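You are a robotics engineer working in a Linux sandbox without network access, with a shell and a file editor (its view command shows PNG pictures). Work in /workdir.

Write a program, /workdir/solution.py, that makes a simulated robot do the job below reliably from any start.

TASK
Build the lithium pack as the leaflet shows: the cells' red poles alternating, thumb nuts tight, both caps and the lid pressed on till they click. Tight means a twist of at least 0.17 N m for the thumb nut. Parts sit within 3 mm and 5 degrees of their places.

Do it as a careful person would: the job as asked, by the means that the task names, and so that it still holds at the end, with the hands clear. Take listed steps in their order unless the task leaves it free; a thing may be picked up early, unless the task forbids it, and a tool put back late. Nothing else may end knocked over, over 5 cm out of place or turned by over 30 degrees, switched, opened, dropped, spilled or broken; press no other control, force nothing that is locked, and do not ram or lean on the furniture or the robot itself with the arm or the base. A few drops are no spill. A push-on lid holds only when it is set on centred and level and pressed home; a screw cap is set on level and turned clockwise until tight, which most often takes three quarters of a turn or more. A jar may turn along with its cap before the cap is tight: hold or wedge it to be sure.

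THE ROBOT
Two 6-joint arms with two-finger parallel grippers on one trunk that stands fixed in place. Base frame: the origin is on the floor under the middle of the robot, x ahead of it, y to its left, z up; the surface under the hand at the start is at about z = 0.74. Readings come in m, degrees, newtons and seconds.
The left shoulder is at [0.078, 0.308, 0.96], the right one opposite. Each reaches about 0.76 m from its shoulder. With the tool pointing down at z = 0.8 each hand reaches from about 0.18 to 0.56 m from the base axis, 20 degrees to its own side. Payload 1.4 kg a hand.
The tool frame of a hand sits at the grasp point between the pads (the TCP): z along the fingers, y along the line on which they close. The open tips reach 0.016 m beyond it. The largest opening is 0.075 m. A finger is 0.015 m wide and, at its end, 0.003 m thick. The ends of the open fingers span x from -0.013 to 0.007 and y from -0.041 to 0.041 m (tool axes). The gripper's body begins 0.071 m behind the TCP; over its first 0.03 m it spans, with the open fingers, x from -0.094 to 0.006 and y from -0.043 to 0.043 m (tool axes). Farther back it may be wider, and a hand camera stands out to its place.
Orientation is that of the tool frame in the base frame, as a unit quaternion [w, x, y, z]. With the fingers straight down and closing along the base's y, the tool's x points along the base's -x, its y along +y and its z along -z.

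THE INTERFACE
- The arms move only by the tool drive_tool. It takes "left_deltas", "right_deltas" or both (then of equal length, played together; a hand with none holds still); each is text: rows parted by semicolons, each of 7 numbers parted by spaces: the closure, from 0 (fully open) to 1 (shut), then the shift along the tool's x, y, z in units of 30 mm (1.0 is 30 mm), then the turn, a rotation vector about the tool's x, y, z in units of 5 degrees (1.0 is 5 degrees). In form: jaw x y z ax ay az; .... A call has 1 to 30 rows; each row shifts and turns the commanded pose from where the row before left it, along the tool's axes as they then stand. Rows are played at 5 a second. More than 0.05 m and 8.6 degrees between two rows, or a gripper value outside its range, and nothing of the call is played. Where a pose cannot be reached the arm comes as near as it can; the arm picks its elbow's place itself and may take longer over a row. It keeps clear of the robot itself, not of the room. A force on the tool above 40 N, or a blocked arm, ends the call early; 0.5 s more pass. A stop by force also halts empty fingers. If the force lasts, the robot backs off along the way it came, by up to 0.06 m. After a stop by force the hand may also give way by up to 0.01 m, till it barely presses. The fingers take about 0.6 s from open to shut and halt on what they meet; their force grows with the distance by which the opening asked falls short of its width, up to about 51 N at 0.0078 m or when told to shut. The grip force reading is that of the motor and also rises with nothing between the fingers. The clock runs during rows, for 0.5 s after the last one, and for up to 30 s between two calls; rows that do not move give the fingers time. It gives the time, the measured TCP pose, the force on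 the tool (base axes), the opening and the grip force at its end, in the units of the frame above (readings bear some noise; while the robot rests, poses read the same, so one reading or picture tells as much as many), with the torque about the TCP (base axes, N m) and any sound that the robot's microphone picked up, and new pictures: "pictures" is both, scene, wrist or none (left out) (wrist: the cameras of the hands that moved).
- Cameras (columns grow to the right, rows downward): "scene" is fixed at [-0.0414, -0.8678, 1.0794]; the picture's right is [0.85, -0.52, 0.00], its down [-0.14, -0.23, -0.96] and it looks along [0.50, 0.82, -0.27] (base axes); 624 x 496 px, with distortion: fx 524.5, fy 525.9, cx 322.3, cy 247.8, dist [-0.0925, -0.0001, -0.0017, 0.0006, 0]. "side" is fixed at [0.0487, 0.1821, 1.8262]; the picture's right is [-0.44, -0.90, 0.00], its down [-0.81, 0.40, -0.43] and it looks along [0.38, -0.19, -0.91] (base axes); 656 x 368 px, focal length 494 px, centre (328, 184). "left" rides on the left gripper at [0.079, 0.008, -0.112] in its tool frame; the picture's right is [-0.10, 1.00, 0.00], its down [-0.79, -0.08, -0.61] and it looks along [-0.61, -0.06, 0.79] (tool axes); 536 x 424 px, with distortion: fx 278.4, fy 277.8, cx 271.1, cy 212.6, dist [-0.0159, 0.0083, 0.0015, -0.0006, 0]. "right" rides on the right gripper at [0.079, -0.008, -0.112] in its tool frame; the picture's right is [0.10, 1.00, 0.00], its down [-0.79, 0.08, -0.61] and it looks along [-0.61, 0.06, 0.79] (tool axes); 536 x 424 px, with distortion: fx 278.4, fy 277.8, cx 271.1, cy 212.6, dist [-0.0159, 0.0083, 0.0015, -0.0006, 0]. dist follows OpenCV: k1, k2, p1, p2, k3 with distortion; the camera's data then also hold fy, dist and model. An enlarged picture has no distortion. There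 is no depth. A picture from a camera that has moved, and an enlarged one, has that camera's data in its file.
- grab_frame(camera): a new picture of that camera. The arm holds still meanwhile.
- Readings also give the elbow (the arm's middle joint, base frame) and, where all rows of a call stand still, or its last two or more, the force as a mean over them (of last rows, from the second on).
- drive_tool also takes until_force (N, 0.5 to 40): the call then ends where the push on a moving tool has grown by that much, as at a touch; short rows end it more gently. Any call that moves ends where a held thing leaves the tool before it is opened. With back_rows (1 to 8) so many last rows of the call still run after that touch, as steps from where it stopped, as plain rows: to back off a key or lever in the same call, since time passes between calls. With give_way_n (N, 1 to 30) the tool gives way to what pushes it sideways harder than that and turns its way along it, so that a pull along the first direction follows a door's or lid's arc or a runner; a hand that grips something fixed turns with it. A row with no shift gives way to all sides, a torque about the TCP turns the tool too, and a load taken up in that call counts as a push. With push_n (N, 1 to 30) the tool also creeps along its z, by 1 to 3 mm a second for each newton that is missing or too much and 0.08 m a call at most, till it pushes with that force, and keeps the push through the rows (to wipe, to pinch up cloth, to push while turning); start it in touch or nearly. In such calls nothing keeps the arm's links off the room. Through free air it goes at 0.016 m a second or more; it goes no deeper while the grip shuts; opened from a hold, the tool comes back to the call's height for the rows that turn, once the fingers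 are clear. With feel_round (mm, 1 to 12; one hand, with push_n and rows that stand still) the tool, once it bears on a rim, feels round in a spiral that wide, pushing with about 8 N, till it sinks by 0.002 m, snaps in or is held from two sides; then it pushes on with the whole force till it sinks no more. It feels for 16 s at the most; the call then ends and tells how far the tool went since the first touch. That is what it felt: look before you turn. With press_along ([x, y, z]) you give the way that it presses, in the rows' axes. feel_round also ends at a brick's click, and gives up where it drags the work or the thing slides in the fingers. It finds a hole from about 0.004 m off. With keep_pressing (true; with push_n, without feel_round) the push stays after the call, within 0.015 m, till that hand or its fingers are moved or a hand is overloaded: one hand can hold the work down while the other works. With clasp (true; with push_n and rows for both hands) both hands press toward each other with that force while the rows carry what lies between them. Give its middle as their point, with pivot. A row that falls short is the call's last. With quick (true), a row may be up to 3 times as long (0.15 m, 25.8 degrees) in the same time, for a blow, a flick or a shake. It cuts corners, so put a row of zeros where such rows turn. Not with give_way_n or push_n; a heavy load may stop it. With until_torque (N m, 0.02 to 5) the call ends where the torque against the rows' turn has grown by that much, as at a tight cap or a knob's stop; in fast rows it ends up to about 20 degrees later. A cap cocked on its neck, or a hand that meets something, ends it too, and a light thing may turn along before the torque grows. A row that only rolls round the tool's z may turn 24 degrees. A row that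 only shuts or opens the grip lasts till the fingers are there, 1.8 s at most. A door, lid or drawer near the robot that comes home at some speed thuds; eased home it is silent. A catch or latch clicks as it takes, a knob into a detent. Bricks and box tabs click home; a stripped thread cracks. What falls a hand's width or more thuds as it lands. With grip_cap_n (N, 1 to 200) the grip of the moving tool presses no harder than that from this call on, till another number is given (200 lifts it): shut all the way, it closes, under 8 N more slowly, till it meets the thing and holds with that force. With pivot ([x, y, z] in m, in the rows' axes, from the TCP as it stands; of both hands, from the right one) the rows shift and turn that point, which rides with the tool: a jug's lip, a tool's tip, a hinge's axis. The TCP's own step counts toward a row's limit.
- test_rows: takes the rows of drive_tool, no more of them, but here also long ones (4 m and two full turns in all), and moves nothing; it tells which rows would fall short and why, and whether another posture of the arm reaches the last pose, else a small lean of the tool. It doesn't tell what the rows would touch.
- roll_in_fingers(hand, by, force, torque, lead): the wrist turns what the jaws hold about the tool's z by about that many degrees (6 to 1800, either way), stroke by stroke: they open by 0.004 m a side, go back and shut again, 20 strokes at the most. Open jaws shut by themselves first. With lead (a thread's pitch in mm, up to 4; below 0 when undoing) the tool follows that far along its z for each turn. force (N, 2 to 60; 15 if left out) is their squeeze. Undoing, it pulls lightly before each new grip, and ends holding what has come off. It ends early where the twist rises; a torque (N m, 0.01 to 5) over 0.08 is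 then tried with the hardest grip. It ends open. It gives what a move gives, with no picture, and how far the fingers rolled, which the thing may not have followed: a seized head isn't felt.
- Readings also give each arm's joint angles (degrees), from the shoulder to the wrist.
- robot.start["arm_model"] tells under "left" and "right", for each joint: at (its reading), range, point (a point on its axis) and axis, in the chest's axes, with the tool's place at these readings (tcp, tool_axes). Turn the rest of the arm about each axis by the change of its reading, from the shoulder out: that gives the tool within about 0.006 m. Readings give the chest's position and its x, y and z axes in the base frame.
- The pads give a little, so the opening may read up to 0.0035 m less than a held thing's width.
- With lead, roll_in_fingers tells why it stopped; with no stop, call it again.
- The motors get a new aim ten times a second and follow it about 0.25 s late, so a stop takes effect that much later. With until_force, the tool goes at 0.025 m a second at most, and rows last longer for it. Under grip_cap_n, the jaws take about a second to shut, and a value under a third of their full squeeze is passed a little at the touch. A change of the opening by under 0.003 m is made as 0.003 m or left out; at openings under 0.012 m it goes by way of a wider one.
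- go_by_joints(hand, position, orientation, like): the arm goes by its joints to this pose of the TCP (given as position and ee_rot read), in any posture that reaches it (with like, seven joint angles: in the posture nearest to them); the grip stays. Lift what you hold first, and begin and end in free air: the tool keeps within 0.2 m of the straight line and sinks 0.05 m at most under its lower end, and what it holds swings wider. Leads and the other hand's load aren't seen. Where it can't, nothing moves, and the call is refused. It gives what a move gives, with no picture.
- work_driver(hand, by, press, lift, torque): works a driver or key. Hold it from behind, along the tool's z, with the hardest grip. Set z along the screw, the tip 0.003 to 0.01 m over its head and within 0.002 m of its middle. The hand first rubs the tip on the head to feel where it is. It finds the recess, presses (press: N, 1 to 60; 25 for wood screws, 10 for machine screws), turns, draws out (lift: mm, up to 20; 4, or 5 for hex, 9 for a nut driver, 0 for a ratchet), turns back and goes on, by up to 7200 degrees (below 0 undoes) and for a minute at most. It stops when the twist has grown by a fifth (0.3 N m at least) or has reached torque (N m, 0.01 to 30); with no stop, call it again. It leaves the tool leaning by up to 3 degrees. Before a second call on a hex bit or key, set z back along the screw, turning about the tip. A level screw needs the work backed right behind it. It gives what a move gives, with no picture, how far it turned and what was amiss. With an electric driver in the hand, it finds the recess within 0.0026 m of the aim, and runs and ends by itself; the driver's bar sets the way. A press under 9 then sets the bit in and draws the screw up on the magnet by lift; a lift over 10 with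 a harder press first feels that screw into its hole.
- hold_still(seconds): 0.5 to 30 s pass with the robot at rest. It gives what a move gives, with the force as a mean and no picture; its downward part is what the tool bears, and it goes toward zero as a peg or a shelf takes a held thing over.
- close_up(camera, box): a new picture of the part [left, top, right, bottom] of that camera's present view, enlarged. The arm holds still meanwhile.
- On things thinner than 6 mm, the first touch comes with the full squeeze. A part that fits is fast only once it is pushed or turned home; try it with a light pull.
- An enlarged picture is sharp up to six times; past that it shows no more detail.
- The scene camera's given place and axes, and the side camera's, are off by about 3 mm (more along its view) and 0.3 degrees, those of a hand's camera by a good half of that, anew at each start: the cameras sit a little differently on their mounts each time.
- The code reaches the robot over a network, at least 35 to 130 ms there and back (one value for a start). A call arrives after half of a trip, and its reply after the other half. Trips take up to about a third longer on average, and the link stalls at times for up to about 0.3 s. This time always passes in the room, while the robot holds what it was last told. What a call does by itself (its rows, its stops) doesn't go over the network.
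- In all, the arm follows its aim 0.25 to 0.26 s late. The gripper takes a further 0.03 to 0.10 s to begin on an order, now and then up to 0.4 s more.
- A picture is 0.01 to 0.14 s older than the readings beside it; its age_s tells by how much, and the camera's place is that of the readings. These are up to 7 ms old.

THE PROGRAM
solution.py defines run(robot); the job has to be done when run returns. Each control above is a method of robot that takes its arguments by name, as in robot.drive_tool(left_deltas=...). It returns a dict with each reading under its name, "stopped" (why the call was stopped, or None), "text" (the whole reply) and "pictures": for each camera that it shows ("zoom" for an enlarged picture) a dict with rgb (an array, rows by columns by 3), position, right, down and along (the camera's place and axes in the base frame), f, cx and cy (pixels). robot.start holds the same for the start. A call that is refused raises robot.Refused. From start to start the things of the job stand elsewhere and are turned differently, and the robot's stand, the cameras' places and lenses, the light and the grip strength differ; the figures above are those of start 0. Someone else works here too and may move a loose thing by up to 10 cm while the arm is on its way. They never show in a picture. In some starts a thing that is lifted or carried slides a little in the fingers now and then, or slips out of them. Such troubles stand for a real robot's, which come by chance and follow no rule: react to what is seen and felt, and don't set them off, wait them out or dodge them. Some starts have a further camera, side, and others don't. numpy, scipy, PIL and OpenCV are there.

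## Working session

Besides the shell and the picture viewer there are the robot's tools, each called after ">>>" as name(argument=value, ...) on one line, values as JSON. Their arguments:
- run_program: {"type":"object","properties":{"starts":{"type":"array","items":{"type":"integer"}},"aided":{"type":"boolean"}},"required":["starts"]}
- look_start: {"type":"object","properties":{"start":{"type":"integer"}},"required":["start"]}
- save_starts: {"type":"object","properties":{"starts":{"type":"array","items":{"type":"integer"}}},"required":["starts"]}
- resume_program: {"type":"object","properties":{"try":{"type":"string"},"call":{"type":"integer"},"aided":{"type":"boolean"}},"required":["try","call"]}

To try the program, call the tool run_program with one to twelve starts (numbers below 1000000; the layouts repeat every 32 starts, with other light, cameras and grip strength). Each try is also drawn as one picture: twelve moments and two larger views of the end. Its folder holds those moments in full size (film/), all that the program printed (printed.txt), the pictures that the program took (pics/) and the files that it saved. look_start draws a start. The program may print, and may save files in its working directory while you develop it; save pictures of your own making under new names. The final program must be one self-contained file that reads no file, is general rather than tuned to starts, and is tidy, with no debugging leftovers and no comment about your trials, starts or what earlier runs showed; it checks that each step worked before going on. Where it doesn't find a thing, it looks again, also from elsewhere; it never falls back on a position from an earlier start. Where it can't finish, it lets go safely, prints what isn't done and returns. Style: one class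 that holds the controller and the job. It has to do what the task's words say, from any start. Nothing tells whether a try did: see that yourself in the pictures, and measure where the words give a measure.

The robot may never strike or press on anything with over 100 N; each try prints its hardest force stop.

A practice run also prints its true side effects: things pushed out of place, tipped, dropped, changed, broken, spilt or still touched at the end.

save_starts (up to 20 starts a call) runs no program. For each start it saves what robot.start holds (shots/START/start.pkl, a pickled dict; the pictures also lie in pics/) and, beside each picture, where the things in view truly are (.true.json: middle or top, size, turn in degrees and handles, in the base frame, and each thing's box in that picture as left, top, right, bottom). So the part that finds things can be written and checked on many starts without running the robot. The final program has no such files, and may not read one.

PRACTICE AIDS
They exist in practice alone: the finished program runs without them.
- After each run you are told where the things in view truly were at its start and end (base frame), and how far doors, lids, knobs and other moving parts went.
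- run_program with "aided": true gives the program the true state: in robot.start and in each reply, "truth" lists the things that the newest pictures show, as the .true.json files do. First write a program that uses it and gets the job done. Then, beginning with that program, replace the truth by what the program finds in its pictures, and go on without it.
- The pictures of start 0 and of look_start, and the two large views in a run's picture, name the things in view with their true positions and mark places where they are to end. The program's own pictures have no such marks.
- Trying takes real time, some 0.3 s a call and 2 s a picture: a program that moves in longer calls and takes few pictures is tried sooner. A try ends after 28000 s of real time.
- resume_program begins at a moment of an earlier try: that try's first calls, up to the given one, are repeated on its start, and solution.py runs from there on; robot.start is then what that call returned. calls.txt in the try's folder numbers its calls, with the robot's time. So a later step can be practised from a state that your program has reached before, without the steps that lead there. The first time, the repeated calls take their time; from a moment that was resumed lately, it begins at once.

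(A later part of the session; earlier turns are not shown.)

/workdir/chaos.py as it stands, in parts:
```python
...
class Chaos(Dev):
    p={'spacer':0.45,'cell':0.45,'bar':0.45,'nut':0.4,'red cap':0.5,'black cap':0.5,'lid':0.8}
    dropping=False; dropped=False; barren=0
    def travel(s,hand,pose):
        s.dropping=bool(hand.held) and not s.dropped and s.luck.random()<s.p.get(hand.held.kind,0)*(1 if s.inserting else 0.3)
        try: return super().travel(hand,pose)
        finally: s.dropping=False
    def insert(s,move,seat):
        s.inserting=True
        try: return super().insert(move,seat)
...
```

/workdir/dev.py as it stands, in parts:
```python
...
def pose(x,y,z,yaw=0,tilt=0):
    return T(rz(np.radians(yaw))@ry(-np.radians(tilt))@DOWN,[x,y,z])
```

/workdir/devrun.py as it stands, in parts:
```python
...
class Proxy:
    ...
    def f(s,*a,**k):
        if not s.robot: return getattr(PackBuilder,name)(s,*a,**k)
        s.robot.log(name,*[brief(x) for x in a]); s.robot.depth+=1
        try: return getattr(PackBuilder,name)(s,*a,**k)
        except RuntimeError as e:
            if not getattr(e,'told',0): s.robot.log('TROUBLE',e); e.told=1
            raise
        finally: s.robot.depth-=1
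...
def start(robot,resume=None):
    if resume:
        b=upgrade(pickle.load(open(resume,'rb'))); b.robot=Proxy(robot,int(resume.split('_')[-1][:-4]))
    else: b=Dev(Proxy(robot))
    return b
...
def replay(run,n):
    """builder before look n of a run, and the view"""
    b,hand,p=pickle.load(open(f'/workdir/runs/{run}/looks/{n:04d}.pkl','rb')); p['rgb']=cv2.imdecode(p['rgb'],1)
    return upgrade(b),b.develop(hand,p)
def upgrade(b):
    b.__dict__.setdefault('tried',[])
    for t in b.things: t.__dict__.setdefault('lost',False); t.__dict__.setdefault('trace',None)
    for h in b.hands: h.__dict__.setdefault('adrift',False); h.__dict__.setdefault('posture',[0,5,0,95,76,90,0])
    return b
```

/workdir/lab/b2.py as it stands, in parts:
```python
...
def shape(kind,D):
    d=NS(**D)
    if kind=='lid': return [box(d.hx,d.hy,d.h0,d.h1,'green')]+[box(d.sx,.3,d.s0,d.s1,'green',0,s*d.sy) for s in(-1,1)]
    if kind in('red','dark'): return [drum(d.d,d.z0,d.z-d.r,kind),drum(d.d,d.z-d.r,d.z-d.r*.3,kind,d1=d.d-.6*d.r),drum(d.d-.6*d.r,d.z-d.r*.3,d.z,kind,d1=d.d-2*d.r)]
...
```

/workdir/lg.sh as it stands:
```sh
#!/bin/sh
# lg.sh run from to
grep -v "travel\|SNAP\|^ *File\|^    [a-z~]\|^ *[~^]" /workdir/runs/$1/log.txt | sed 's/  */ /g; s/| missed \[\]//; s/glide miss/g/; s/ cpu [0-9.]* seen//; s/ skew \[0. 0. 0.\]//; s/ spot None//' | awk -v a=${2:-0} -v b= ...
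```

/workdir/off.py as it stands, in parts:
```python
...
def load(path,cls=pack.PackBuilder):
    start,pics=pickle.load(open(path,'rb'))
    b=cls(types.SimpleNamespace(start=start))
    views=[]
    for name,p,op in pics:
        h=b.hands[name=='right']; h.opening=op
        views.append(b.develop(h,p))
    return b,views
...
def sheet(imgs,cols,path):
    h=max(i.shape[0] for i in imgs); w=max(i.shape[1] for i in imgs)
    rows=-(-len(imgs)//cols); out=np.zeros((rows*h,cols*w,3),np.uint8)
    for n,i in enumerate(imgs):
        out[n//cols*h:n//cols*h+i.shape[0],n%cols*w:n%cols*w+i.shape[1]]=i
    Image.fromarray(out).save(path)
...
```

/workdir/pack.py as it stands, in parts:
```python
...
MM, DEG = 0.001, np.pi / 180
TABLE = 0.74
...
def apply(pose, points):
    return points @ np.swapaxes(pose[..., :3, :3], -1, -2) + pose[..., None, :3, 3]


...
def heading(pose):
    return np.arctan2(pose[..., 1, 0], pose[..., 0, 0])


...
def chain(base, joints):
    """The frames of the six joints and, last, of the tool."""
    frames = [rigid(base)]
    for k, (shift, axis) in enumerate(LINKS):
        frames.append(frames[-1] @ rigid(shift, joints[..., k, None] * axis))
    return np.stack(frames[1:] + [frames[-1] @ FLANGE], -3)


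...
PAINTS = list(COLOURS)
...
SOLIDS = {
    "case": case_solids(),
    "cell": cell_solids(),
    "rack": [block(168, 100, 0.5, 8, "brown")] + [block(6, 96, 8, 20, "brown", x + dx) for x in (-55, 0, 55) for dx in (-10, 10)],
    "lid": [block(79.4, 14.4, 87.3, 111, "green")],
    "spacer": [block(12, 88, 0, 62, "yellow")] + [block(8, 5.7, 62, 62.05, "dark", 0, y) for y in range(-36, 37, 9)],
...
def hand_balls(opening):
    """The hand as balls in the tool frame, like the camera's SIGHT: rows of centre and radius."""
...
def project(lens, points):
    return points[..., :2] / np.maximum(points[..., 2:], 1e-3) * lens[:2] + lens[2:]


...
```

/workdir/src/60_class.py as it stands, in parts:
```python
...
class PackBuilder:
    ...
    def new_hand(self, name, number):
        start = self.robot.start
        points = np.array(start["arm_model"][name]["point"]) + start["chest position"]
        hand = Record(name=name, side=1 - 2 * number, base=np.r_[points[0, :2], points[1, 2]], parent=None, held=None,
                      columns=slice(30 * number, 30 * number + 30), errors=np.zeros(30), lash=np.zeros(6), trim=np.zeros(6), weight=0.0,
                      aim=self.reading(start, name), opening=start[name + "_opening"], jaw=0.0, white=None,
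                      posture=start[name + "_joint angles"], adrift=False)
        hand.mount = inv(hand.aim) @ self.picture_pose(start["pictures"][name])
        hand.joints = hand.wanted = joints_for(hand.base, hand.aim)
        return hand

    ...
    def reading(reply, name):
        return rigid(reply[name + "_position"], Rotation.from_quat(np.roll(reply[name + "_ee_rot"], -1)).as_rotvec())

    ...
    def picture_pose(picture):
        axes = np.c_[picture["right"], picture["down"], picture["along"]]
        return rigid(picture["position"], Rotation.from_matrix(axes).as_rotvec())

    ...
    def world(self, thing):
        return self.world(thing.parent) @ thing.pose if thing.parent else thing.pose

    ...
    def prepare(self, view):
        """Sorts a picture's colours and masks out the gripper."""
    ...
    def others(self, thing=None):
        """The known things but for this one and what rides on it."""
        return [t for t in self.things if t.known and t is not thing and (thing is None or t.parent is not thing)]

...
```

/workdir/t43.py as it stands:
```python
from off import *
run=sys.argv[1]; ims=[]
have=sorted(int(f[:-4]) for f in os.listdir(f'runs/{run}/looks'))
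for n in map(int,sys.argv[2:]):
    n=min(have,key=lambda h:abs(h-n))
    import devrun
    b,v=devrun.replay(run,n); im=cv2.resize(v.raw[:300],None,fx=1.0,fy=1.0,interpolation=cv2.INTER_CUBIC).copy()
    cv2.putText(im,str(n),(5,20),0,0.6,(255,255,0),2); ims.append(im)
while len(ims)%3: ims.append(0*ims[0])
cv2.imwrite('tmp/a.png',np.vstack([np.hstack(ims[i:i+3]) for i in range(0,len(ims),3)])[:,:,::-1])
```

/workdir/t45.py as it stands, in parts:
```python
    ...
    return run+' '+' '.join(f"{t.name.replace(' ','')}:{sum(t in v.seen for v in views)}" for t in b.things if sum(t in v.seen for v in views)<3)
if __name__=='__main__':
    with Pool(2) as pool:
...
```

View /workdir/tmp/a.png

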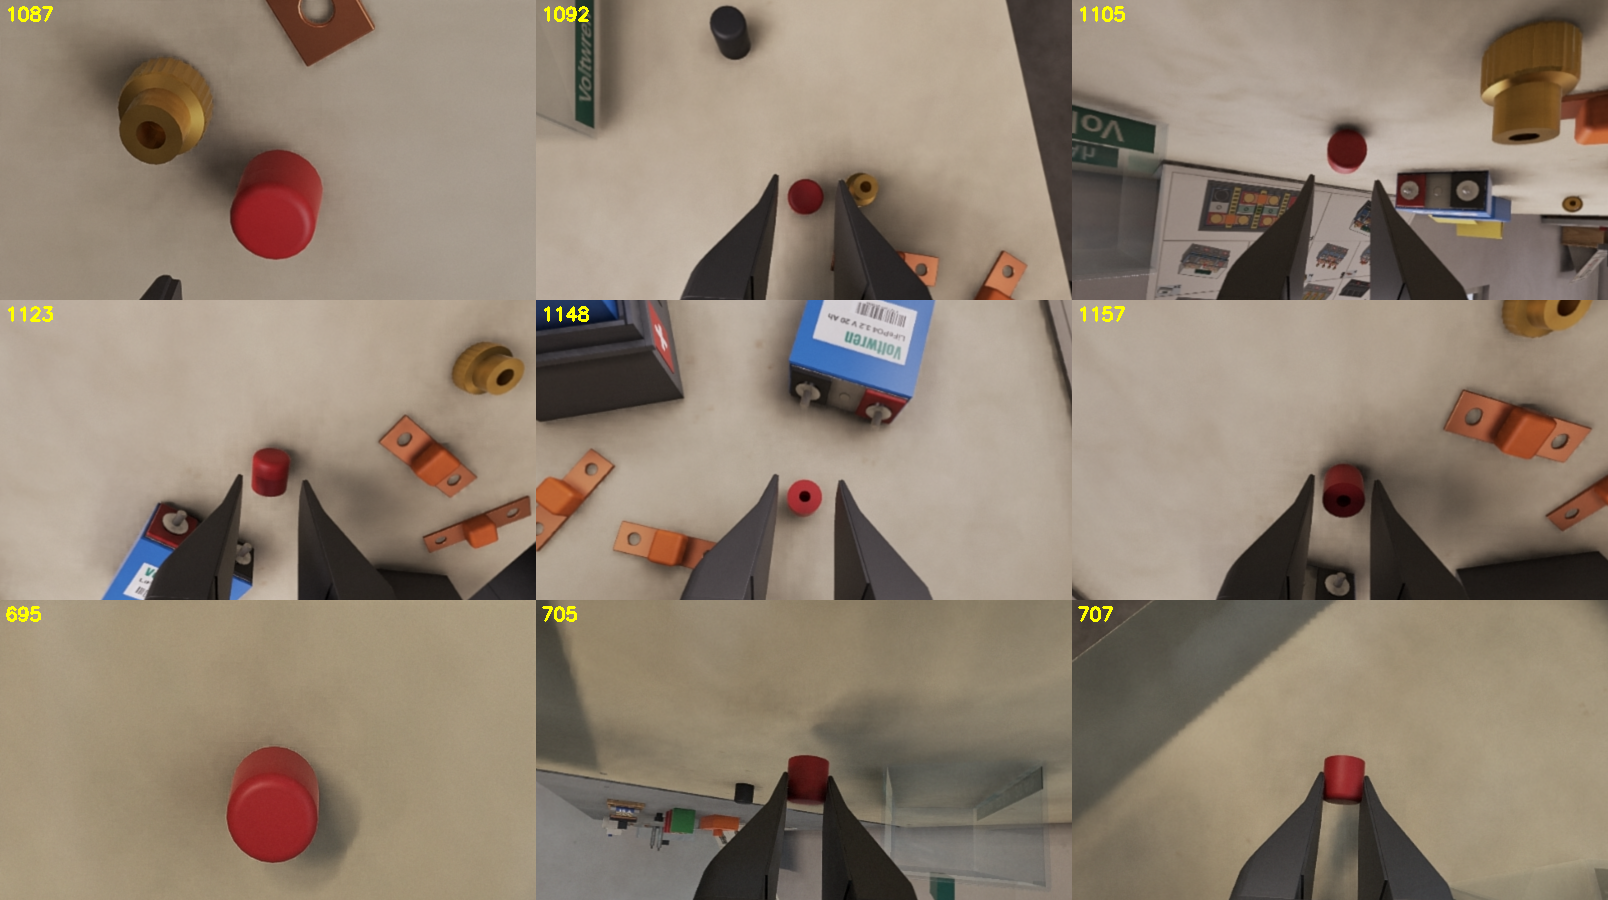

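```bash
cd /workdir; cat > t46.py <<'E'
from off import *
import devrun
run=sys.argv[1]
for n in map(int,sys.argv[2:]):
    b,v=devrun.replay(run,n); h=v.hand; b.prepare(v)
    balls=hand_balls(h.opening); p=apply(h.pose,balls[:,:3]); k=(p[:,2]-balls[:,3]).argmin()
    print(n,'tcp',h.pose[:3,3]/MM,'z axis',h.pose[:3,2].round(2),'x',h.pose[:3,0].round(2),'lowest',balls[k]/MM,(p[k,2]-balls[k,3]-TABLE)/MM,'joints',h.joints/DEG)
    print('   frames',(chain(h.base,h.joints)[:,:3,3]/MM).round(0).tolist())
    print('   case',b.case.pose[:3,3]/MM,heading(b.case.pose)/DEG)
E
python3 t46.py 032_start36 707 715 727 739; python3 t43.py 032_start36 715 727 739; ls runs/032_start36 | grep -v state; ls runs/032_start36/film
```

```text
707 tcp [ 339.7 -246.5  784.2] z axis [-0.5  0.5 -0.7] x [-0.5  0.5  0.7] lowest [-80.  32. -80.  16.] 28.57019748778855 joints [ -9.3  56.9   0.5 -20.3  27.4 -30.6]
   frames [[60.0, -300.0, 960.0], [80.0, -303.0, 960.0], [298.0, -339.0, 1104.0], [478.0, -369.0, 930.0], [434.0, -361.0, 871.0], [434.0, -361.0, 871.0], [338.0, -248.0, 785.0]]
   case [339.1 125.1 740.6] 70.22118152787516
715 tcp [ 337.3 -246.2  769.6] z axis [-0.5  0.5 -0.7] x [-0.5  0.5  0.7] lowest [-80.  32. -80.  16.] 12.7429659340359 joints [ -9.5  59.2   0.6 -22.1  27.6 -30.7]
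   frames [[60.0, -300.0, 960.0], [80.0, -303.0, 960.0], [303.0, -341.0, 1095.0], [476.0, -370.0, 914.0], [431.0, -362.0, 855.0], [431.0, -362.0, 855.0], [335.0, -248.0, 770.0]]
   case [339.1 125.1 740.6] 70.22231373210343
727 tcp [ 271.  -251.1  771.9] z axis [ 0.2 -0.7 -0.7] x [ 0.2 -0.7  0.7] lowest [-80. -32. -80.  16.] 15.062893300219704 joints [ 49.   41.7  40.3 -53.5 -36.5  48.5]
   frames [[60.0, -300.0, 960.0], [73.0, -285.0, 960.0], [188.0, -153.0, 1157.0], [250.0, -82.0, 923.0], [227.0, -108.0, 858.0], [227.0, -108.0, 858.0], [269.0, -251.0, 771.0]]
   case [339.1 125.1 740.6] 70.2248712644116
739 tcp [ 275.3 -302.8  771.7] z axis [-0.   0.7 -0.7] x [-0.   0.7  0.7] lowest [-80.  32. -80.  16.] 14.061796398182501 joints [-34.9  44.1  35.3 -47.3  34.2 -43. ]
   frames [[60.0, -300.0, 960.0], [76.0, -311.0, 960.0], [227.0, -417.0, 1150.0], [312.0, -476.0, 920.0], [280.0, -454.0, 857.0], [280.0, -454.0, 857.0], [273.0, -305.0, 772.0]]
   case [339.1 125.1 740.6] 70.22868489768659
calls.txt
film
film.png
log.txt
looks
ov
pics
printed.txt
solution.py
00_0s.png
01_36s.png
02_91s.png
03_147s.png
04_211s.png
05_300s.png
06_371s.png
07_530s.png
08_726s.png
09_899s.png
10_1052s.png
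11_1193s.png
```

```bash
cd /workdir; python3 -c "
import cv2,numpy as np
a=cv2.imread('tmp/a.png'); b=cv2.imread('runs/032_start36/film/10_1052s.png'); c=cv2.imread('runs/032_start36/film/11_1193s.png'); print(a.shape,b.shape)
r=np.hstack([b,c]); r=cv2.resize(r,None,fx=a.shape[1]/r.shape[1],fy=a.shape[1]/r.shape[1])
cv2.imwrite('tmp/b.png',np.vstack([a,r]))"
```

```text
(300, 1608, 3) (400, 640, 3)
```

View /workdir/tmp/b.png

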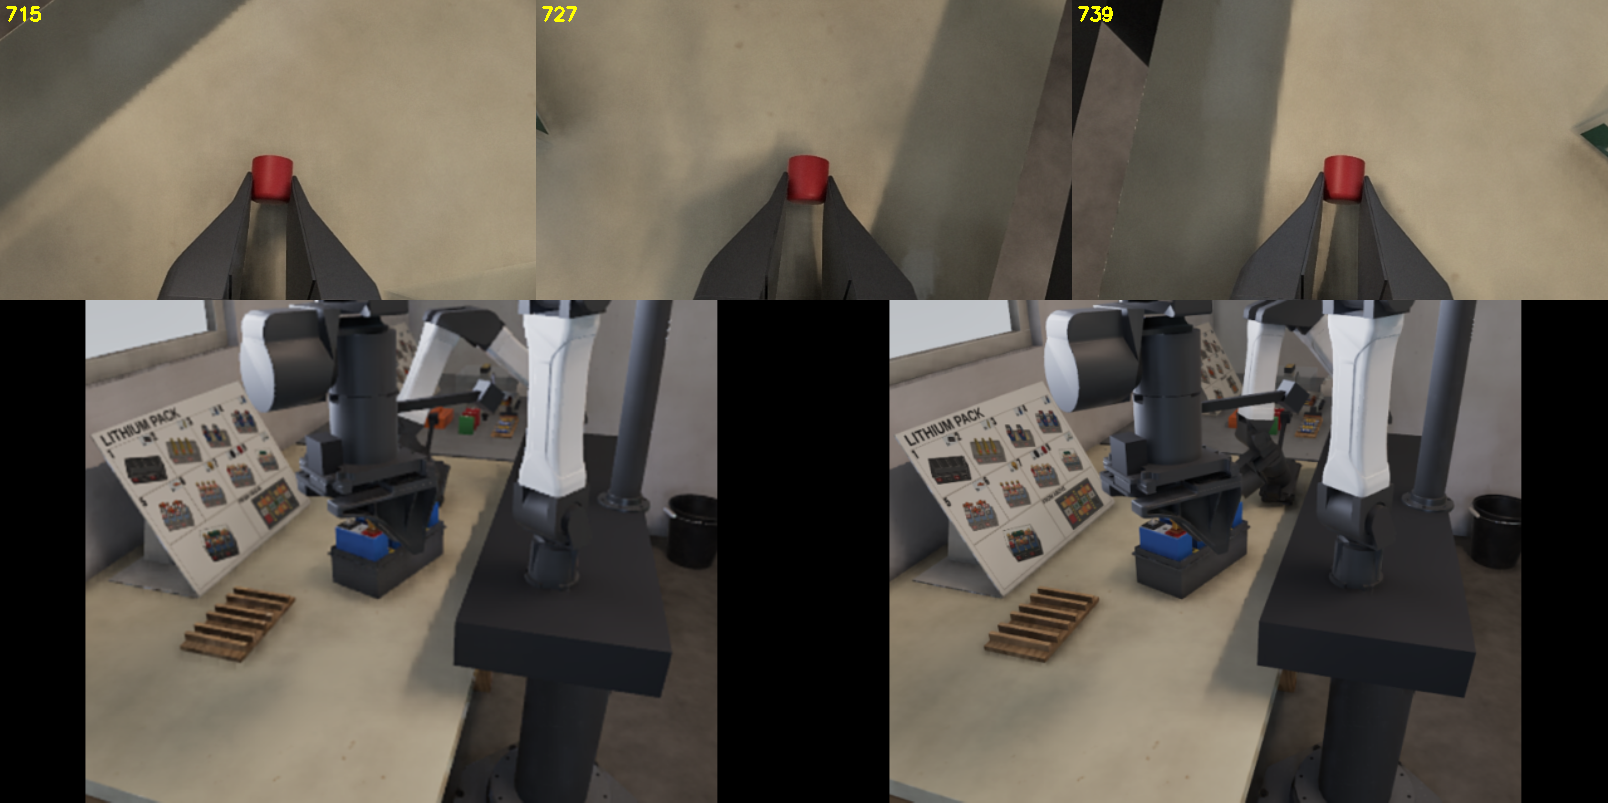

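```bash
cd /workdir; cat > t47.py <<'E'
from off import *
ims=[]
for k in map(int,sys.argv[1:]):
    s=pickle.load(open(f'shots/{k}/start.pkl','rb')); p=s['pictures']['scene']
    lens=np.array([p['f'],p.get('fy',p['f']),p['cx']-.5,p['cy']-.5]); rgb=p['rgb']
    if 'dist' in p: rgb=cv2.undistort(rgb,np.array([[lens[0],0,lens[2]],[0,lens[1],lens[3]],[0,0,1]]),np.array(p['dist'],float))
    cam=PackBuilder.picture_pose(p)
    name=min(('left','right'),key=lambda n:norm(np.array(s[n+'_position'])-p['position']))
    T=PackBuilder.reading(s,name); balls=hand_balls(0.075); P=apply(inv(cam)@T,balls[:,:3]); px=project(lens,P)
    c=project(lens,apply(inv(cam)@T,np.array([[-0.02,0,-0.1]])))[0]; half=0.17*lens[0]/P[:,2].mean(); sc=300/half
    M=np.array([[sc,0,300-sc*c[0]],[0,sc,300-sc*c[1]]]); im=cv2.warpAffine(rgb,M,(600,600),flags=cv2.INTER_CUBIC)
    im=(255*(im/255)**0.6).astype(np.uint8)
    for q,z,r in zip(px,P[:,2],balls[:,3]):
        if r>0.007: cv2.circle(im,tuple(int(v) for v in M@np.r_[q,1]),int(r*lens[0]/z*sc),(0,255,0),1,cv2.LINE_AA)
    cv2.putText(im,f'{k} look {np.round((inv(T)@cam)[:3,2],2)}',(5,20),0,0.5,(255,255,0),1); ims.append(im)
sheet(ims,3,'tmp/a.png')
E
python3 t47.py 0 1 2 3 4 5
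```

```text
(no output)
```

View /workdir/tmp/a.png

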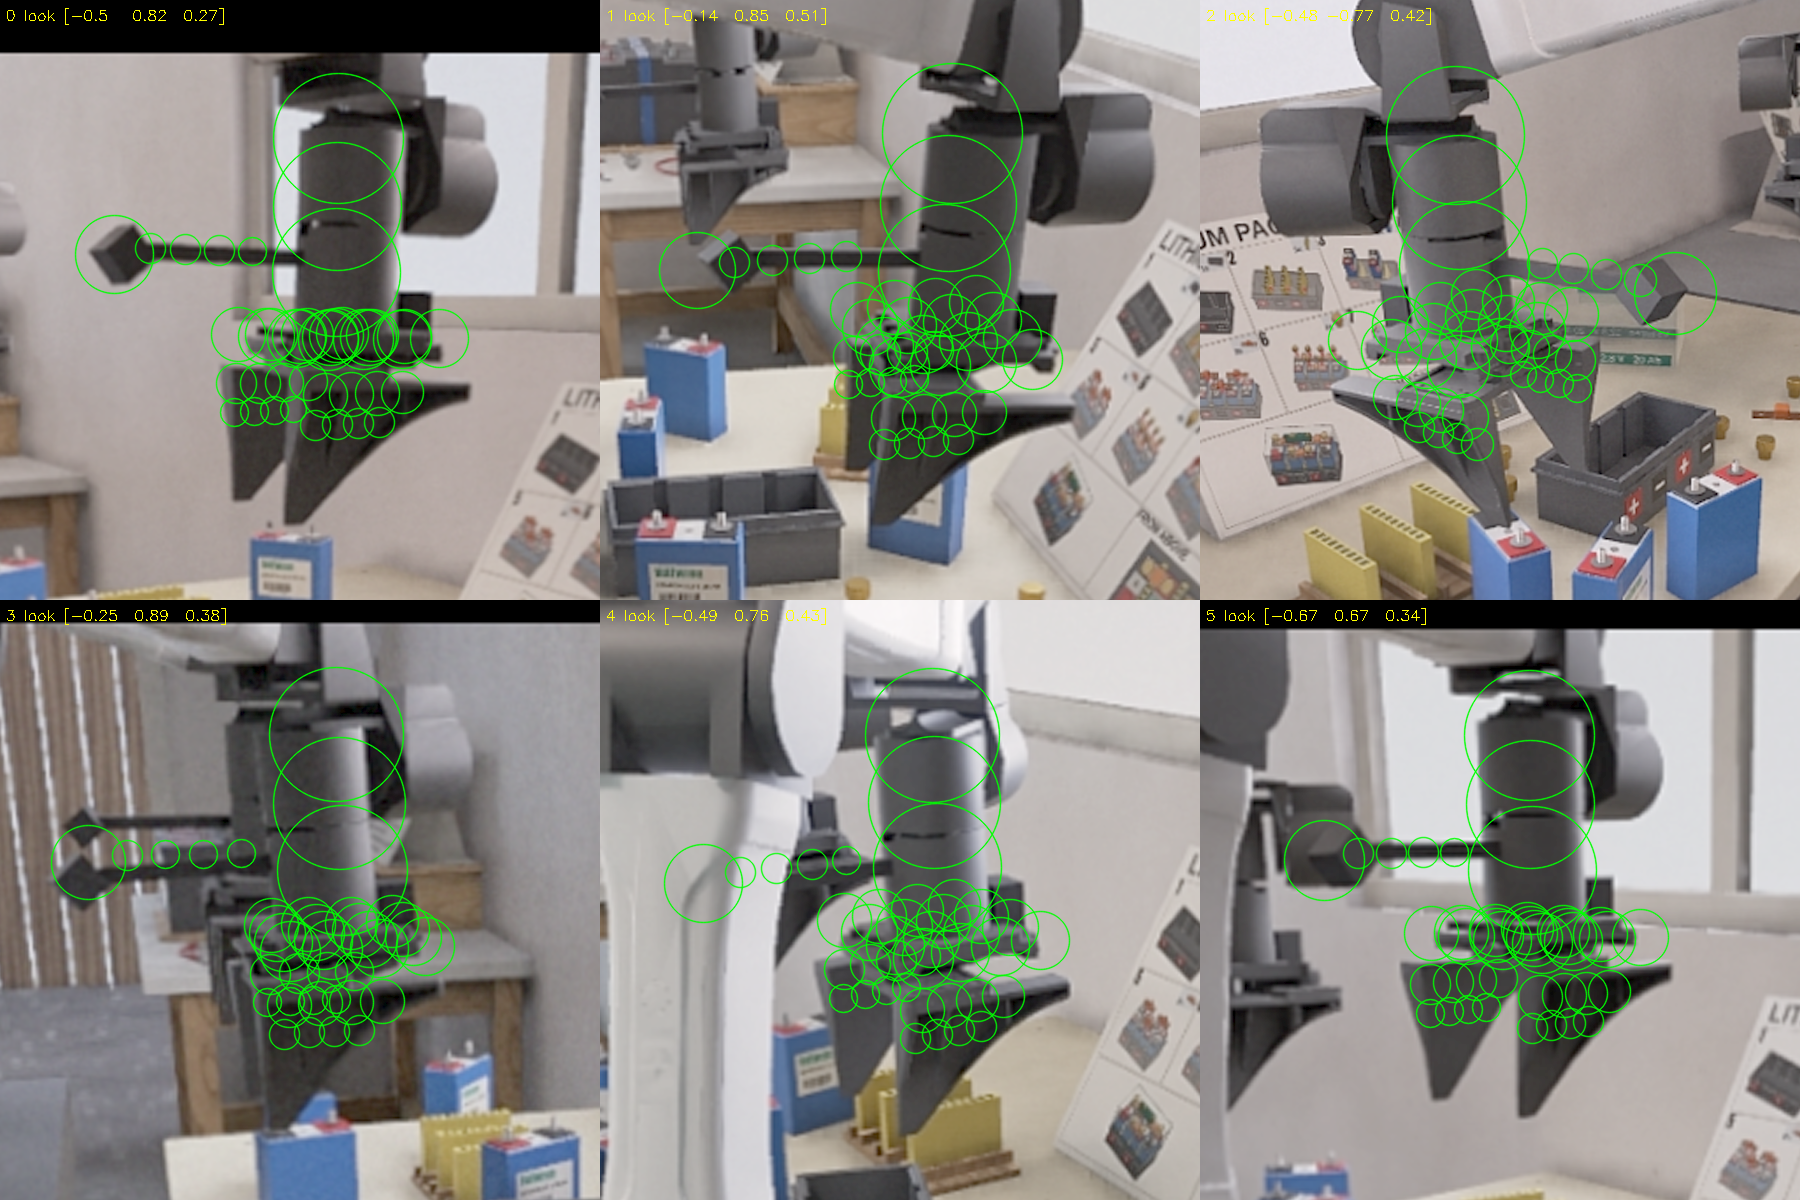

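```bash
cd /workdir; ./lg.sh 032_start33 125 495 140 | grep -v " look \| g \[\|line_up\|jaws\|bear\|anchor\|withdraw\|release" | head -120
```

```text
 128 174.0 lift left 0.039
 130 175.8 insert [left cell 2 tilt 10 g2 cost 0.2] cell at (-75, 0)
 131 180.6 ! drive_tool {} None ['heard: thud']
 131 180.6 DROP cell 2 [363.9 123.4 887.7] in case [-81.4 2.5 147.5]
 132 182.3 TROUBLE the held thing left the tool
 132 182.3 recover
 132 182.3 empty left
 133 183.3 forget cell 2
 133 183.3 search 
 133 183.3 look_at 
 138 186.8 forget cell 2
 138 186.8 RESTS cell 2 [256.5 65.5 780. ] axis [-0. 1. 0.]
 138 186.8 fill cell at (-75, 0)
 138 186.8 take [left cell 5 tilt 0 g31 cost 1.5]
 146 197.7 lift left 0.039
 148 199.4 insert [left cell 5 tilt 0 g31 cost 1.5] cell at (-75, 0)
 156 210.3 forget cell 2
 169 222.2 forget cell 2
 175 228.6 forget case 0
 176 231.2 LANDED cell [ 0.7 0.8 57. ] tilt 0.5 in
 177 233.0 fasten left cell at (-75, 0)
 183 238.5 TROUBLE the cell is not where it should be
 183 238.5 recover
 183 238.5 search 
 183 238.5 look_at 
 186 245.0 look_at 
 189 247.7 forget cell 2
 189 247.7 look_at 
 192 252.1 look_at 
 195 257.4 look_at 
 198 261.7 look_at 
 202 267.0 forget cell 2
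 202 267.0 look_at 
 205 270.9 look_at 
 208 275.4 look_at 
 212 288.2 look_at 
 216 296.6 forget cell 2
 216 296.6 look_at 
 219 303.0 look_at 
 222 309.1 look_at 
 226 319.9 look_at 
 230 328.5 forget cell 2
 230 328.5 look_at 
 233 338.2 look_at 
 236 344.3 look_at 
 239 349.3 look_at 
 242 352.7 look_at 
 245 358.8 forget cell 2
 246 358.8 forget cell 2
 246 358.8 look_at 
 249 365.2 fill cell at (-75, 0)
 249 365.2 INSPECT cell at (-75, 0) [ 3.5 25.5 0. ] True False
 249 365.2 bring_case
 249 365.2 forget cell 2
 249 365.2 forget cell 3
 249 365.2 forget cell 4
 249 365.2 forget cell 5
 249 365.2 search 
 249 365.2 look_at 
 253 374.3 forget cell 2
 254 374.3 forget cell 3
 255 374.3 forget cell 4
 256 374.3 forget cell 5
 256 374.3 look_at 
 259 384.3 look_at 
 263 397.0 forget cell 3
 263 397.0 look_at 
 266 404.1 look_at 
 269 409.7 look_at 
 272 413.6 look_at 
 275 418.4 look_at 
 279 429.6 look_at 
 283 441.5 look_at 
 287 452.6 look_at 
 291 460.8 forget cell 3
 291 460.8 look_at 
 294 466.7 look_at 
 297 471.5 look_at 
 301 483.7 look_at 
 305 495.8 look_at 
 309 501.3 forget cell 3
 309 501.3 look_at 
 312 511.5 look_at 
 316 520.0 look_at 
 320 531.5 look_at 
 324 541.5 forget cell 3
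 324 541.5 fill cell at (-75, 0)
 324 541.5 take [left cell 2 tilt 0 g31 cost 0.4]
 333 559.4 lift left 0.039
 335 561.0 insert [left cell 2 tilt 0 g31 cost 0.4] cell at (-75, 0)
 338 565.5 forget cell 3
 345 574.7 forget cell 5
 363 588.8 TROUBLE the left hand does not line up on the cell
 363 588.8 recover
 363 588.8 empty left
 364 590.1 set_down [left cell 2 tilt 0 g31 cost 6.3 spot [0.325, 0.265]]
 372 602.6 search 
 372 602.6 fill cell at (-75, 0)
 372 602.6 take [left cell 4 tilt 10 g2 cost 1.1]
 381 613.0 lift left 0.039
 383 614.9 insert [left cell 4 tilt 10 g2 cost 1.1] cell at (-75, 0)
 388 623.5 LANDED cell [ 1.2 0.6 51.6] tilt 0.2 in
 389 625.2 fasten left cell at (-75, 0)
 394 630.0 INSPECT cell at (-75, 0) [ 1. -0.5 0.1] True True
 394 630.0 fill cell at (25, 0)
 394 630.0 take [left cell 2 tilt 0 g31 cost 6.2 spot [0.315, 0.29]]
 402 643.1 lift left 0.039
 404 644.6 set_down [left cell 2 tilt 0 g31 cost 6.2 spot [0.315, 0.29]]
 412 655.2 fill cell at (25, 0)
 412 655.2 take [left cell 2 tilt 0 g1 cost 1.1]
 421 667.8 lift left 0.039
 423 669.6 insert [left cell 2 tilt 0 g1 cost 1.1] cell at (25, 0)
 431 683.5 LANDED cell [-0.1 -0.2 51.3] tilt 0.4 in
 432 685.3 fasten left cell at (25, 0)
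 437 689.6 INSPECT cell at (25, 0) [0.8 0.1 0.2] True True
 437 689.6 fill cell at (-25, 0)
 437 689.6 take [left cell 5 tilt 0 g1 cost 12.3 skew [ 0. -10. 0.] spot [0.423, 0.159]]
 445 701.4 lift left 0.039
 447 703.1 set_down [left cell 5 tilt 0 g1 cost 12.3 skew [ 0. -10. 0.] spot [0.423, 0.159]]
 456 719.0 fill cell at (-25, 0)
```

```bash
cd /workdir; ./lg.sh 032_start34 215 302 140 | grep -v " look \| g \[\|line_up\|jaws\|bear\|anchor\|withdraw\|release" | head -70
```

```text
 216 297.7 lift left 0.039
 218 299.5 insert [left cell 3 tilt 10 g2 cost 0.2] cell at (25, 0)
 219 303.4 ! drive_tool {} None ['heard: thud']
 219 303.4 DROP cell 3 [445. 189.7 942.1] in case [-137.7 113. 202.1]
 220 305.0 TROUBLE the held thing left the tool
 220 305.0 recover
 220 305.0 empty left
 221 306.0 forget cell 3
 221 306.0 search 
 221 306.0 look_at 
 226 310.0 forget cell 3
 226 310.0 RESTS cell 3 [416.7 250.8 761.2] axis [-0.4 -0.9 -0. ]
 226 310.0 fill cell at (25, 0)
 226 310.0 take [left cell 2 tilt 10 g2 cost 2.2]
 234 321.4 lift left 0.039
 236 323.2 insert [left cell 2 tilt 10 g2 cost 2.2] cell at (25, 0)
 243 334.6 LANDED cell [ 0.3 0.5 49.9] tilt 0.2 in
 244 336.4 fasten left cell at (25, 0)
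 249 341.5 INSPECT cell at (25, 0) [ 0.7 -0.2 0. ] True True
 249 341.5 fill cell at (-25, 0)
 249 341.5 take [left cell 4 tilt 0 g1 cost 7.3 spot [0.306, 0.381]]
 258 353.7 lift left 0.039
 260 355.3 set_down [left cell 4 tilt 0 g1 cost 7.3 spot [0.306, 0.381]]
 268 364.4 fill cell at (-25, 0)
 268 364.4 take [left cell 4 tilt 0 g31 cost 2.3]
 277 376.7 lift left 0.039
 279 378.5 insert [left cell 4 tilt 0 g31 cost 2.3] cell at (-25, 0)
 287 390.1 LANDED cell [-1.3 0.1 50.9] tilt 0.2 in
 288 391.9 fasten left cell at (-25, 0)
 293 396.6 INSPECT cell at (-25, 0) [ 1.1 -0.1 0. ] True True
 293 396.6 fill cell at (75, 0)
 293 396.6 bring_case
 293 396.6 forget cell 3
 293 396.6 search 
 293 396.6 look_at 
 297 406.4 forget cell 3
 297 406.4 RESTS cell 3 [415. 250.3 759.3] axis [-0.4 -0.9 -0. ]
 297 406.4 fill cell at (75, 0)
 297 406.4 bring_case
 297 406.4 forget cell 3
 297 406.4 search 
 297 406.4 look_at 
 301 416.3 forget cell 3
 301 416.3 RESTS cell 3 [415.5 250.5 758. ] axis [-0.4 -0.9 0. ]
 301 416.3 GIVEUP cell at (75, 0) 
 301 416.3 fill bar at (-50, 25)
 301 416.3 take [right bar 10 tilt 20 g3 cost 3.3]
```

```bash
cd /workdir; cat > top.py <<'E'
"""top view of states: top.py RUN:n ..."""
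from off import *
import devrun
COL={'case':(40,40,40),'rack':(120,70,30),'cell':(40,90,220),'lid':(30,140,80),'spacer':(200,180,30),'bar':(230,110,20),'nut':(160,140,20),'red cap':(220,20,20),'black cap':(0,0,0)}
def state(spec):
    run,n=spec.split(':'); ns=sorted(int(f[6:-4]) for f in os.listdir(f'runs/{run}') if f.startswith('state_'))
    n=min(ns,key=lambda h:abs(h-int(n))); return devrun.upgrade(pickle.load(open(f'runs/{run}/state_{n}.pkl','rb'))),n
def draw(b,title='',extra=()):
    im=np.full((480,860,3),245,np.uint8); f=lambda p:np.int32(np.c_[430-p[:,1]*650,520-p[:,0]*650]*16)
    cv2.polylines(im,[f(np.array([[b.table[i,0],b.table[j,1]] for i,j in((0,0),(0,1),(1,1),(1,0))]))],True,(200,200,200),1,16,4)
    cv2.polylines(im,[f(np.array([[.165,-.45],[.165,.45]]))],False,(0,0,0),2,16,4)
    for h in b.hands:
        for r in(.485,.6): cv2.circle(im,tuple(f(h.base[None])[0]),int(r*650*16),(220,200,200),1,16,4)
    for kind,pose,name in [(t.kind,b.world(t),t.name.split()[-1]) for t in b.others()]+list(extra):
        for s in SOLIDS[kind]: cv2.polylines(im,[cv2.convexHull(f(apply(pose,s.corners)))],True,(220,0,0) if PAINTS[s.paint]=='red' else COL[kind],1,16,4)
        cv2.putText(im,name,tuple(f(pose[None,:3,3])[0]//16+[6,-6]),0,0.4,(200,0,200),1)
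    cv2.putText(im,title,(5,15),0,0.5,(0,0,0),1); return im
if __name__=='__main__':
    ims=[]
    for spec in sys.argv[1:]:
        b,n=state(spec); ims.append(draw(b,f'{spec} ({n})'))
    sheet(ims,2,'tmp/a.png')
E
python3 top.py 032_start33:490 032_start34:297 032_start37:862 032_start37:30
```

```text
(no output)
```

View /workdir/tmp/a.png

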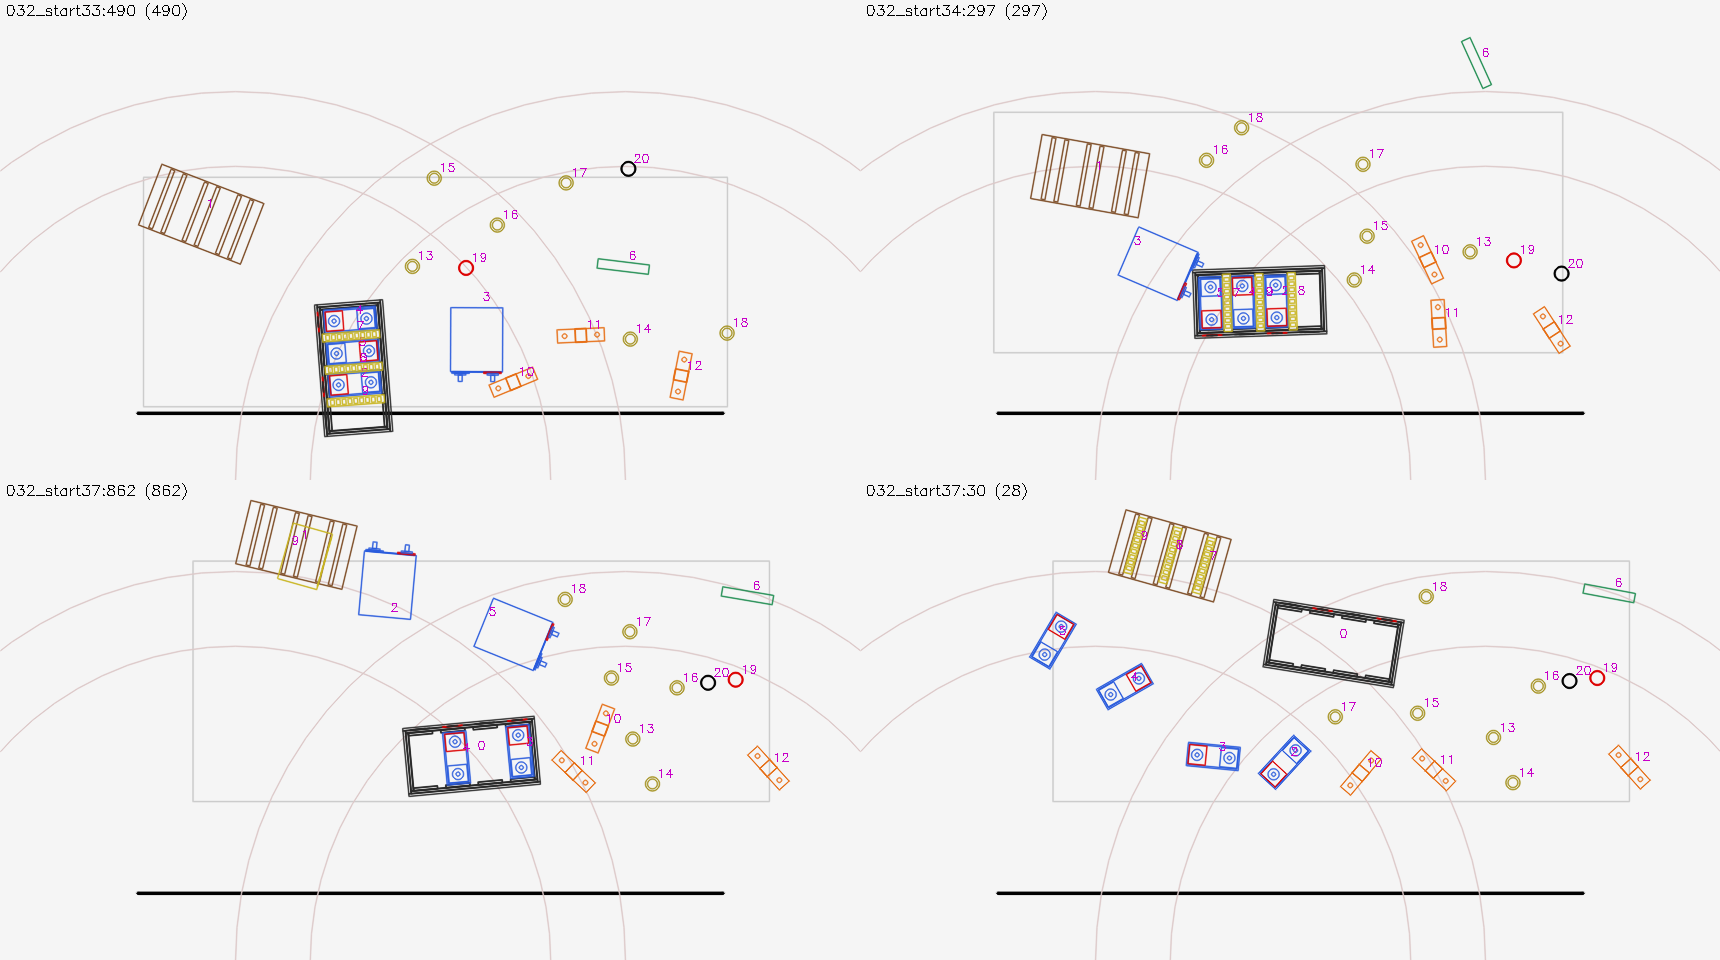

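```bash
cd /workdir; ./lg.sh 032_start37 28 215 170 | grep -v "bear\|anchor\|withdraw\|release" | awk '$1<52 && !/ look | g \[|line_up|jaws/ || $1>=52 && $1<118 && !/ look | g \[|line_up|jaws/ || $1>=118' | head -110
```

```text
 28 45.2 search 
 28 45.2 bring_case
 28 45.2 take [left cell 2 tilt 0 g1 cost 6.2 spot [0.459, 0.13]]
 40 77.2 lift left 0.039
 42 79.1 set_down [left cell 2 tilt 0 g1 cost 6.2 spot [0.459, 0.13]]
 43 83.3 ! drive_tool {} None ['heard: thud']
 43 83.3 DROP cell 2 [526.3 98.3 861.4] in case [158.7 48.1 121.3]
 44 85.1 TROUBLE the held thing left the tool
 44 85.1 recover
 44 85.1 empty left
 45 86.0 forget cell 2
 45 86.0 search 
 45 86.0 look_at 
 50 90.0 forget cell 2
 50 90.0 RESTS cell 2 [592.6 69.5 758. ] axis [ 1. -0.1 -0. ]
 50 90.0 bring_case
 50 90.0 take [right bar 10 tilt 0 g1 cost 7.9 spot [0.42, -0.262]]
 63 113.7 lift right 0.022
 65 114.8 set_down [right bar 10 tilt 0 g1 cost 7.9 spot [0.42, -0.262]]
 73 123.5 take [right nut 17 tilt 0 g1 cost 6.8 spot [0.564, -0.256]]
 81 133.8 lift right 0.021
 83 135.0 forget case 0
 83 135.0 set_down [right nut 17 tilt 0 g1 cost 6.8 spot [0.564, -0.256]]
 91 144.4 bring_case
 91 144.4 slide_case [right case 0 tilt 15 g1 cost 1.0 spot [0.368, -0.052]]
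 91 144.4 take [right case 0 tilt 15 g1 cost 1.0 spot [0.368, -0.052]]
 94 155.4 TROUBLE things have moved round the case
 94 155.4 recover
 94 155.4 search 
 94 155.4 bring_case
 94 155.4 take [right nut 15 tilt 0 g1 cost 5.8 spot [0.498, -0.279]]
 102 169.4 lift right 0.021
 104 170.6 set_down [right nut 15 tilt 0 g1 cost 5.8 spot [0.498, -0.279]]
 112 178.3 bring_case
 112 178.3 slide_case [right case 0 tilt 30 g2 cost 4.0 spot [0.375, -0.058]]
 112 178.3 take [right case 0 tilt 30 g2 cost 4.0 spot [0.375, -0.058]]
 118 191.8 g [0.6 1.8 1.1] [-0.2 0.2 -0.2] F [-0.8 0.7 0.7] z 91.2
 119 192.6 g [-0.3 1.7 -2.1] [-0.2 0.1 0. ] F [-0.1 0.3 -0.1] z 88.0
 120 193.4 g [ 0.2 -0.4 -1.9] [-0. 0.1 0.2] F [-0.5 0.3 -0.4] z 88.2
 121 193.4 look right nut18 nut17 cell2 case0 | missed ['spacer 7'] 
 122 194.8 g [-0.1 -1.1 1.8] [0.1 0.1 0.1] F [6.4 1.6 0.5] z 65.9
 122 194.8 line_up right case 0 0.0012
 123 194.8 look right nut18 nut17 case0 | missed ['spacer 7'] 
 124 196.0 jaws 0.0 -> 7.8 58.7
 126 201.5 g [ 3.1 -2.6 -0.8] [ 0.7 -0.3 -0. ] F [-0.6 -0.8 -0.6] z -0.9
 127 202.3 g [ 1.8 -2. -0.5] [ 0.3 -0.4 -0.5] F [2. 1.8 0.1] z -0.6
 129 204.2 jaws 24.0 -> 23.7 0.1
 130 205.6 g [-1.8 -0.8 -1.1] [0.1 0.3 0. ] F [ 0.8 -0.1 -1.1] z 96.7
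 131 205.6 look right nut18 nut17 nut16 nut15 nut13 bar11 bar10 spacer9 spacer8 cell2 rack1 case0 | missed ['spacer 7'] 
 131 205.6 bring_case
 131 205.6 make_room
 131 205.6 fill spacer at (-50, 0)
 131 205.6 take [left spacer 7 tilt 45 g9 cost 12.5 spot [0.506, -0.095]]
 133 219.2 jaws 26.0 -> 26.1 0.1
 135 224.8 look left cell2 | missed ['spacer 7', 'spacer 8'] 
 136 224.8 look left cell2 | missed ['spacer 7', 'spacer 8'] 
 136 224.8 TROUBLE the spacer is not where it should be
 136 224.8 recover
 136 224.8 search 
 136 224.8 fill spacer at (-50, 0)
 136 224.8 take [left spacer 8 tilt 45 g9 cost 13.3 spot [0.504, -0.047]]
 137 228.8 jaws 26.0 -> 26.1 0.1
 139 230.4 look left spacer9 | missed ['spacer 7', 'spacer 8'] 
 140 230.4 look left spacer9 | missed ['spacer 7', 'spacer 8'] 
 140 230.4 TROUBLE the spacer is not where it should be
 140 230.4 recover
 140 230.4 search 
 140 230.4 fill spacer at (-50, 0)
 140 230.4 take [left spacer 7 tilt 45 g9 cost 14.7 spot [0.518, -0.103]]
 141 234.1 jaws 26.0 -> 26.1 0.0
 143 235.9 look left spacer9 cell2 | missed ['spacer 7', 'spacer 8'] 
 144 235.9 look left spacer9 cell2 | missed ['spacer 7', 'spacer 8'] 
 144 235.9 forget spacer 7
 144 235.9 TROUBLE the spacer is not where it should be
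 144 235.9 recover
 144 235.9 search 
 144 235.9 look_at 
 145 238.0 jaws 75.0 -> 75.0 0.1
 148 240.0 forget spacer 7
 148 240.0 look left blackcap20 redcap19 nut18 nut17 nut16 nut15 spacer9 cell2 rack1 spacer7 | missed ['spacer 7', 'spacer 8'] 
 148 240.0 look_at 
 149 241.7 jaws 75.0 -> 75.0 0.0
 152 242.5 forget spacer 7
 152 242.5 look left blackcap20 redcap19 nut18 nut17 nut16 nut15 spacer9 cell2 rack1 spacer7 | missed ['spacer 8'] 
 152 242.5 RESTS spacer 7 [767.2 177.8 759.5] axis [-0.3 -0.9 -0.2]
 152 242.5 fill spacer at (-50, 0)
 152 242.5 take [left spacer 9 tilt 45 g9 cost 14.7 spot [0.541, -0.057]]
 153 246.4 jaws 26.0 -> 26.4 0.2
 155 248.3 look left spacer9 spacer7 rack1 | missed ['spacer 8'] 
 155 248.3 line_up left spacer 9 0.0015
 156 249.9 g [3.3 1.3 1.1] [-0.1 -0.4 -0.1] F [ 0.6 -1.4 0.8] z 91.2
 157 250.6 g [-2.5 -0.4 -8.6] [0.2 0.8 0.1] F [-6.4 0.3 -0.9] z 81.6
 158 251.4 g [ 0.2 -0.2 -0.3] [-0.2 -0. 0.1] F [-0.3 -0.1 -0.2] z 89.8
 159 251.4 look left spacer9 spacer7 rack1 | missed ['spacer 8'] 
 160 252.9 g [ 2.5 -0.1 10.9] [-0.5 -0.7 -0.3] F [-4.9 1.5 1.9] z 75.0
 160 252.9 line_up left spacer 9 0.0012
 161 253.8 g [ 3.1 -0.1 8.7] [-0.8 -1.3 -0. ] F [-3.7 0.5 2.5] z 72.8
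 162 254.5 g [ 3.5 -0.2 8.2] [-0.7 -1.1 0. ] F [-2. 1. 2.9] z 72.3
 163 255.3 g [ 4.2 -0.9 6.7] [-0.5 -1.1 0. ] F [ 4.2 -0.9 2.1] z 70.8
 164 256.0 g [ 3.6 -1.1 5.4] [-0.3 -0.8 0. ] F [-4.1 1.3 2.3] z 69.4
 165 256.8 g [ 3.7 -0.4 4.4] [-0.2 -0.9 -0.1] F [ 2.2 -0.7 2. ] z 68.4
 166 256.8 look left spacer9 spacer7 rack1 | missed ['spacer 8'] 
 167 257.9 g [4.7 2.8 3.3] [-0.6 -1.3 -0.3] F [-4.6 1.9 3.9] z 67.3
 168 258.7 g [4.1 3. 3. ] [-0.6 -1.2 -0.3] F [3.5 1. 3.1] z 67.0
 169 259.4 g [3.8 3.6 3.3] [-0.8 -0.8 -0.3] F [-8.8 2.3 4.4] z 67.3
 170 260.2 g [3.7 3.2 3.8] [-0.8 -1. -0.3] F [4.1 1. 3.9] z 67.8
 171 261.0 g [3.5 2.6 3.4] [-0.6 -0.9 -0.2] F [-0.7 1.7 4.1] z 67.5
 172 261.0 look left spacer9 spacer7 rack1 | missed ['spacer 8'] 
 173 262.0 g [3.8 1.7 4.6] [-0.5 -1.1 -0.2] F [ 8. -0.2 4.2] z 68.5
 174 262.8 g [3.3 0.2 4.4] [-0.7 -0.9 0.1] F [-2. 1.8 4.7] z 68.3
```

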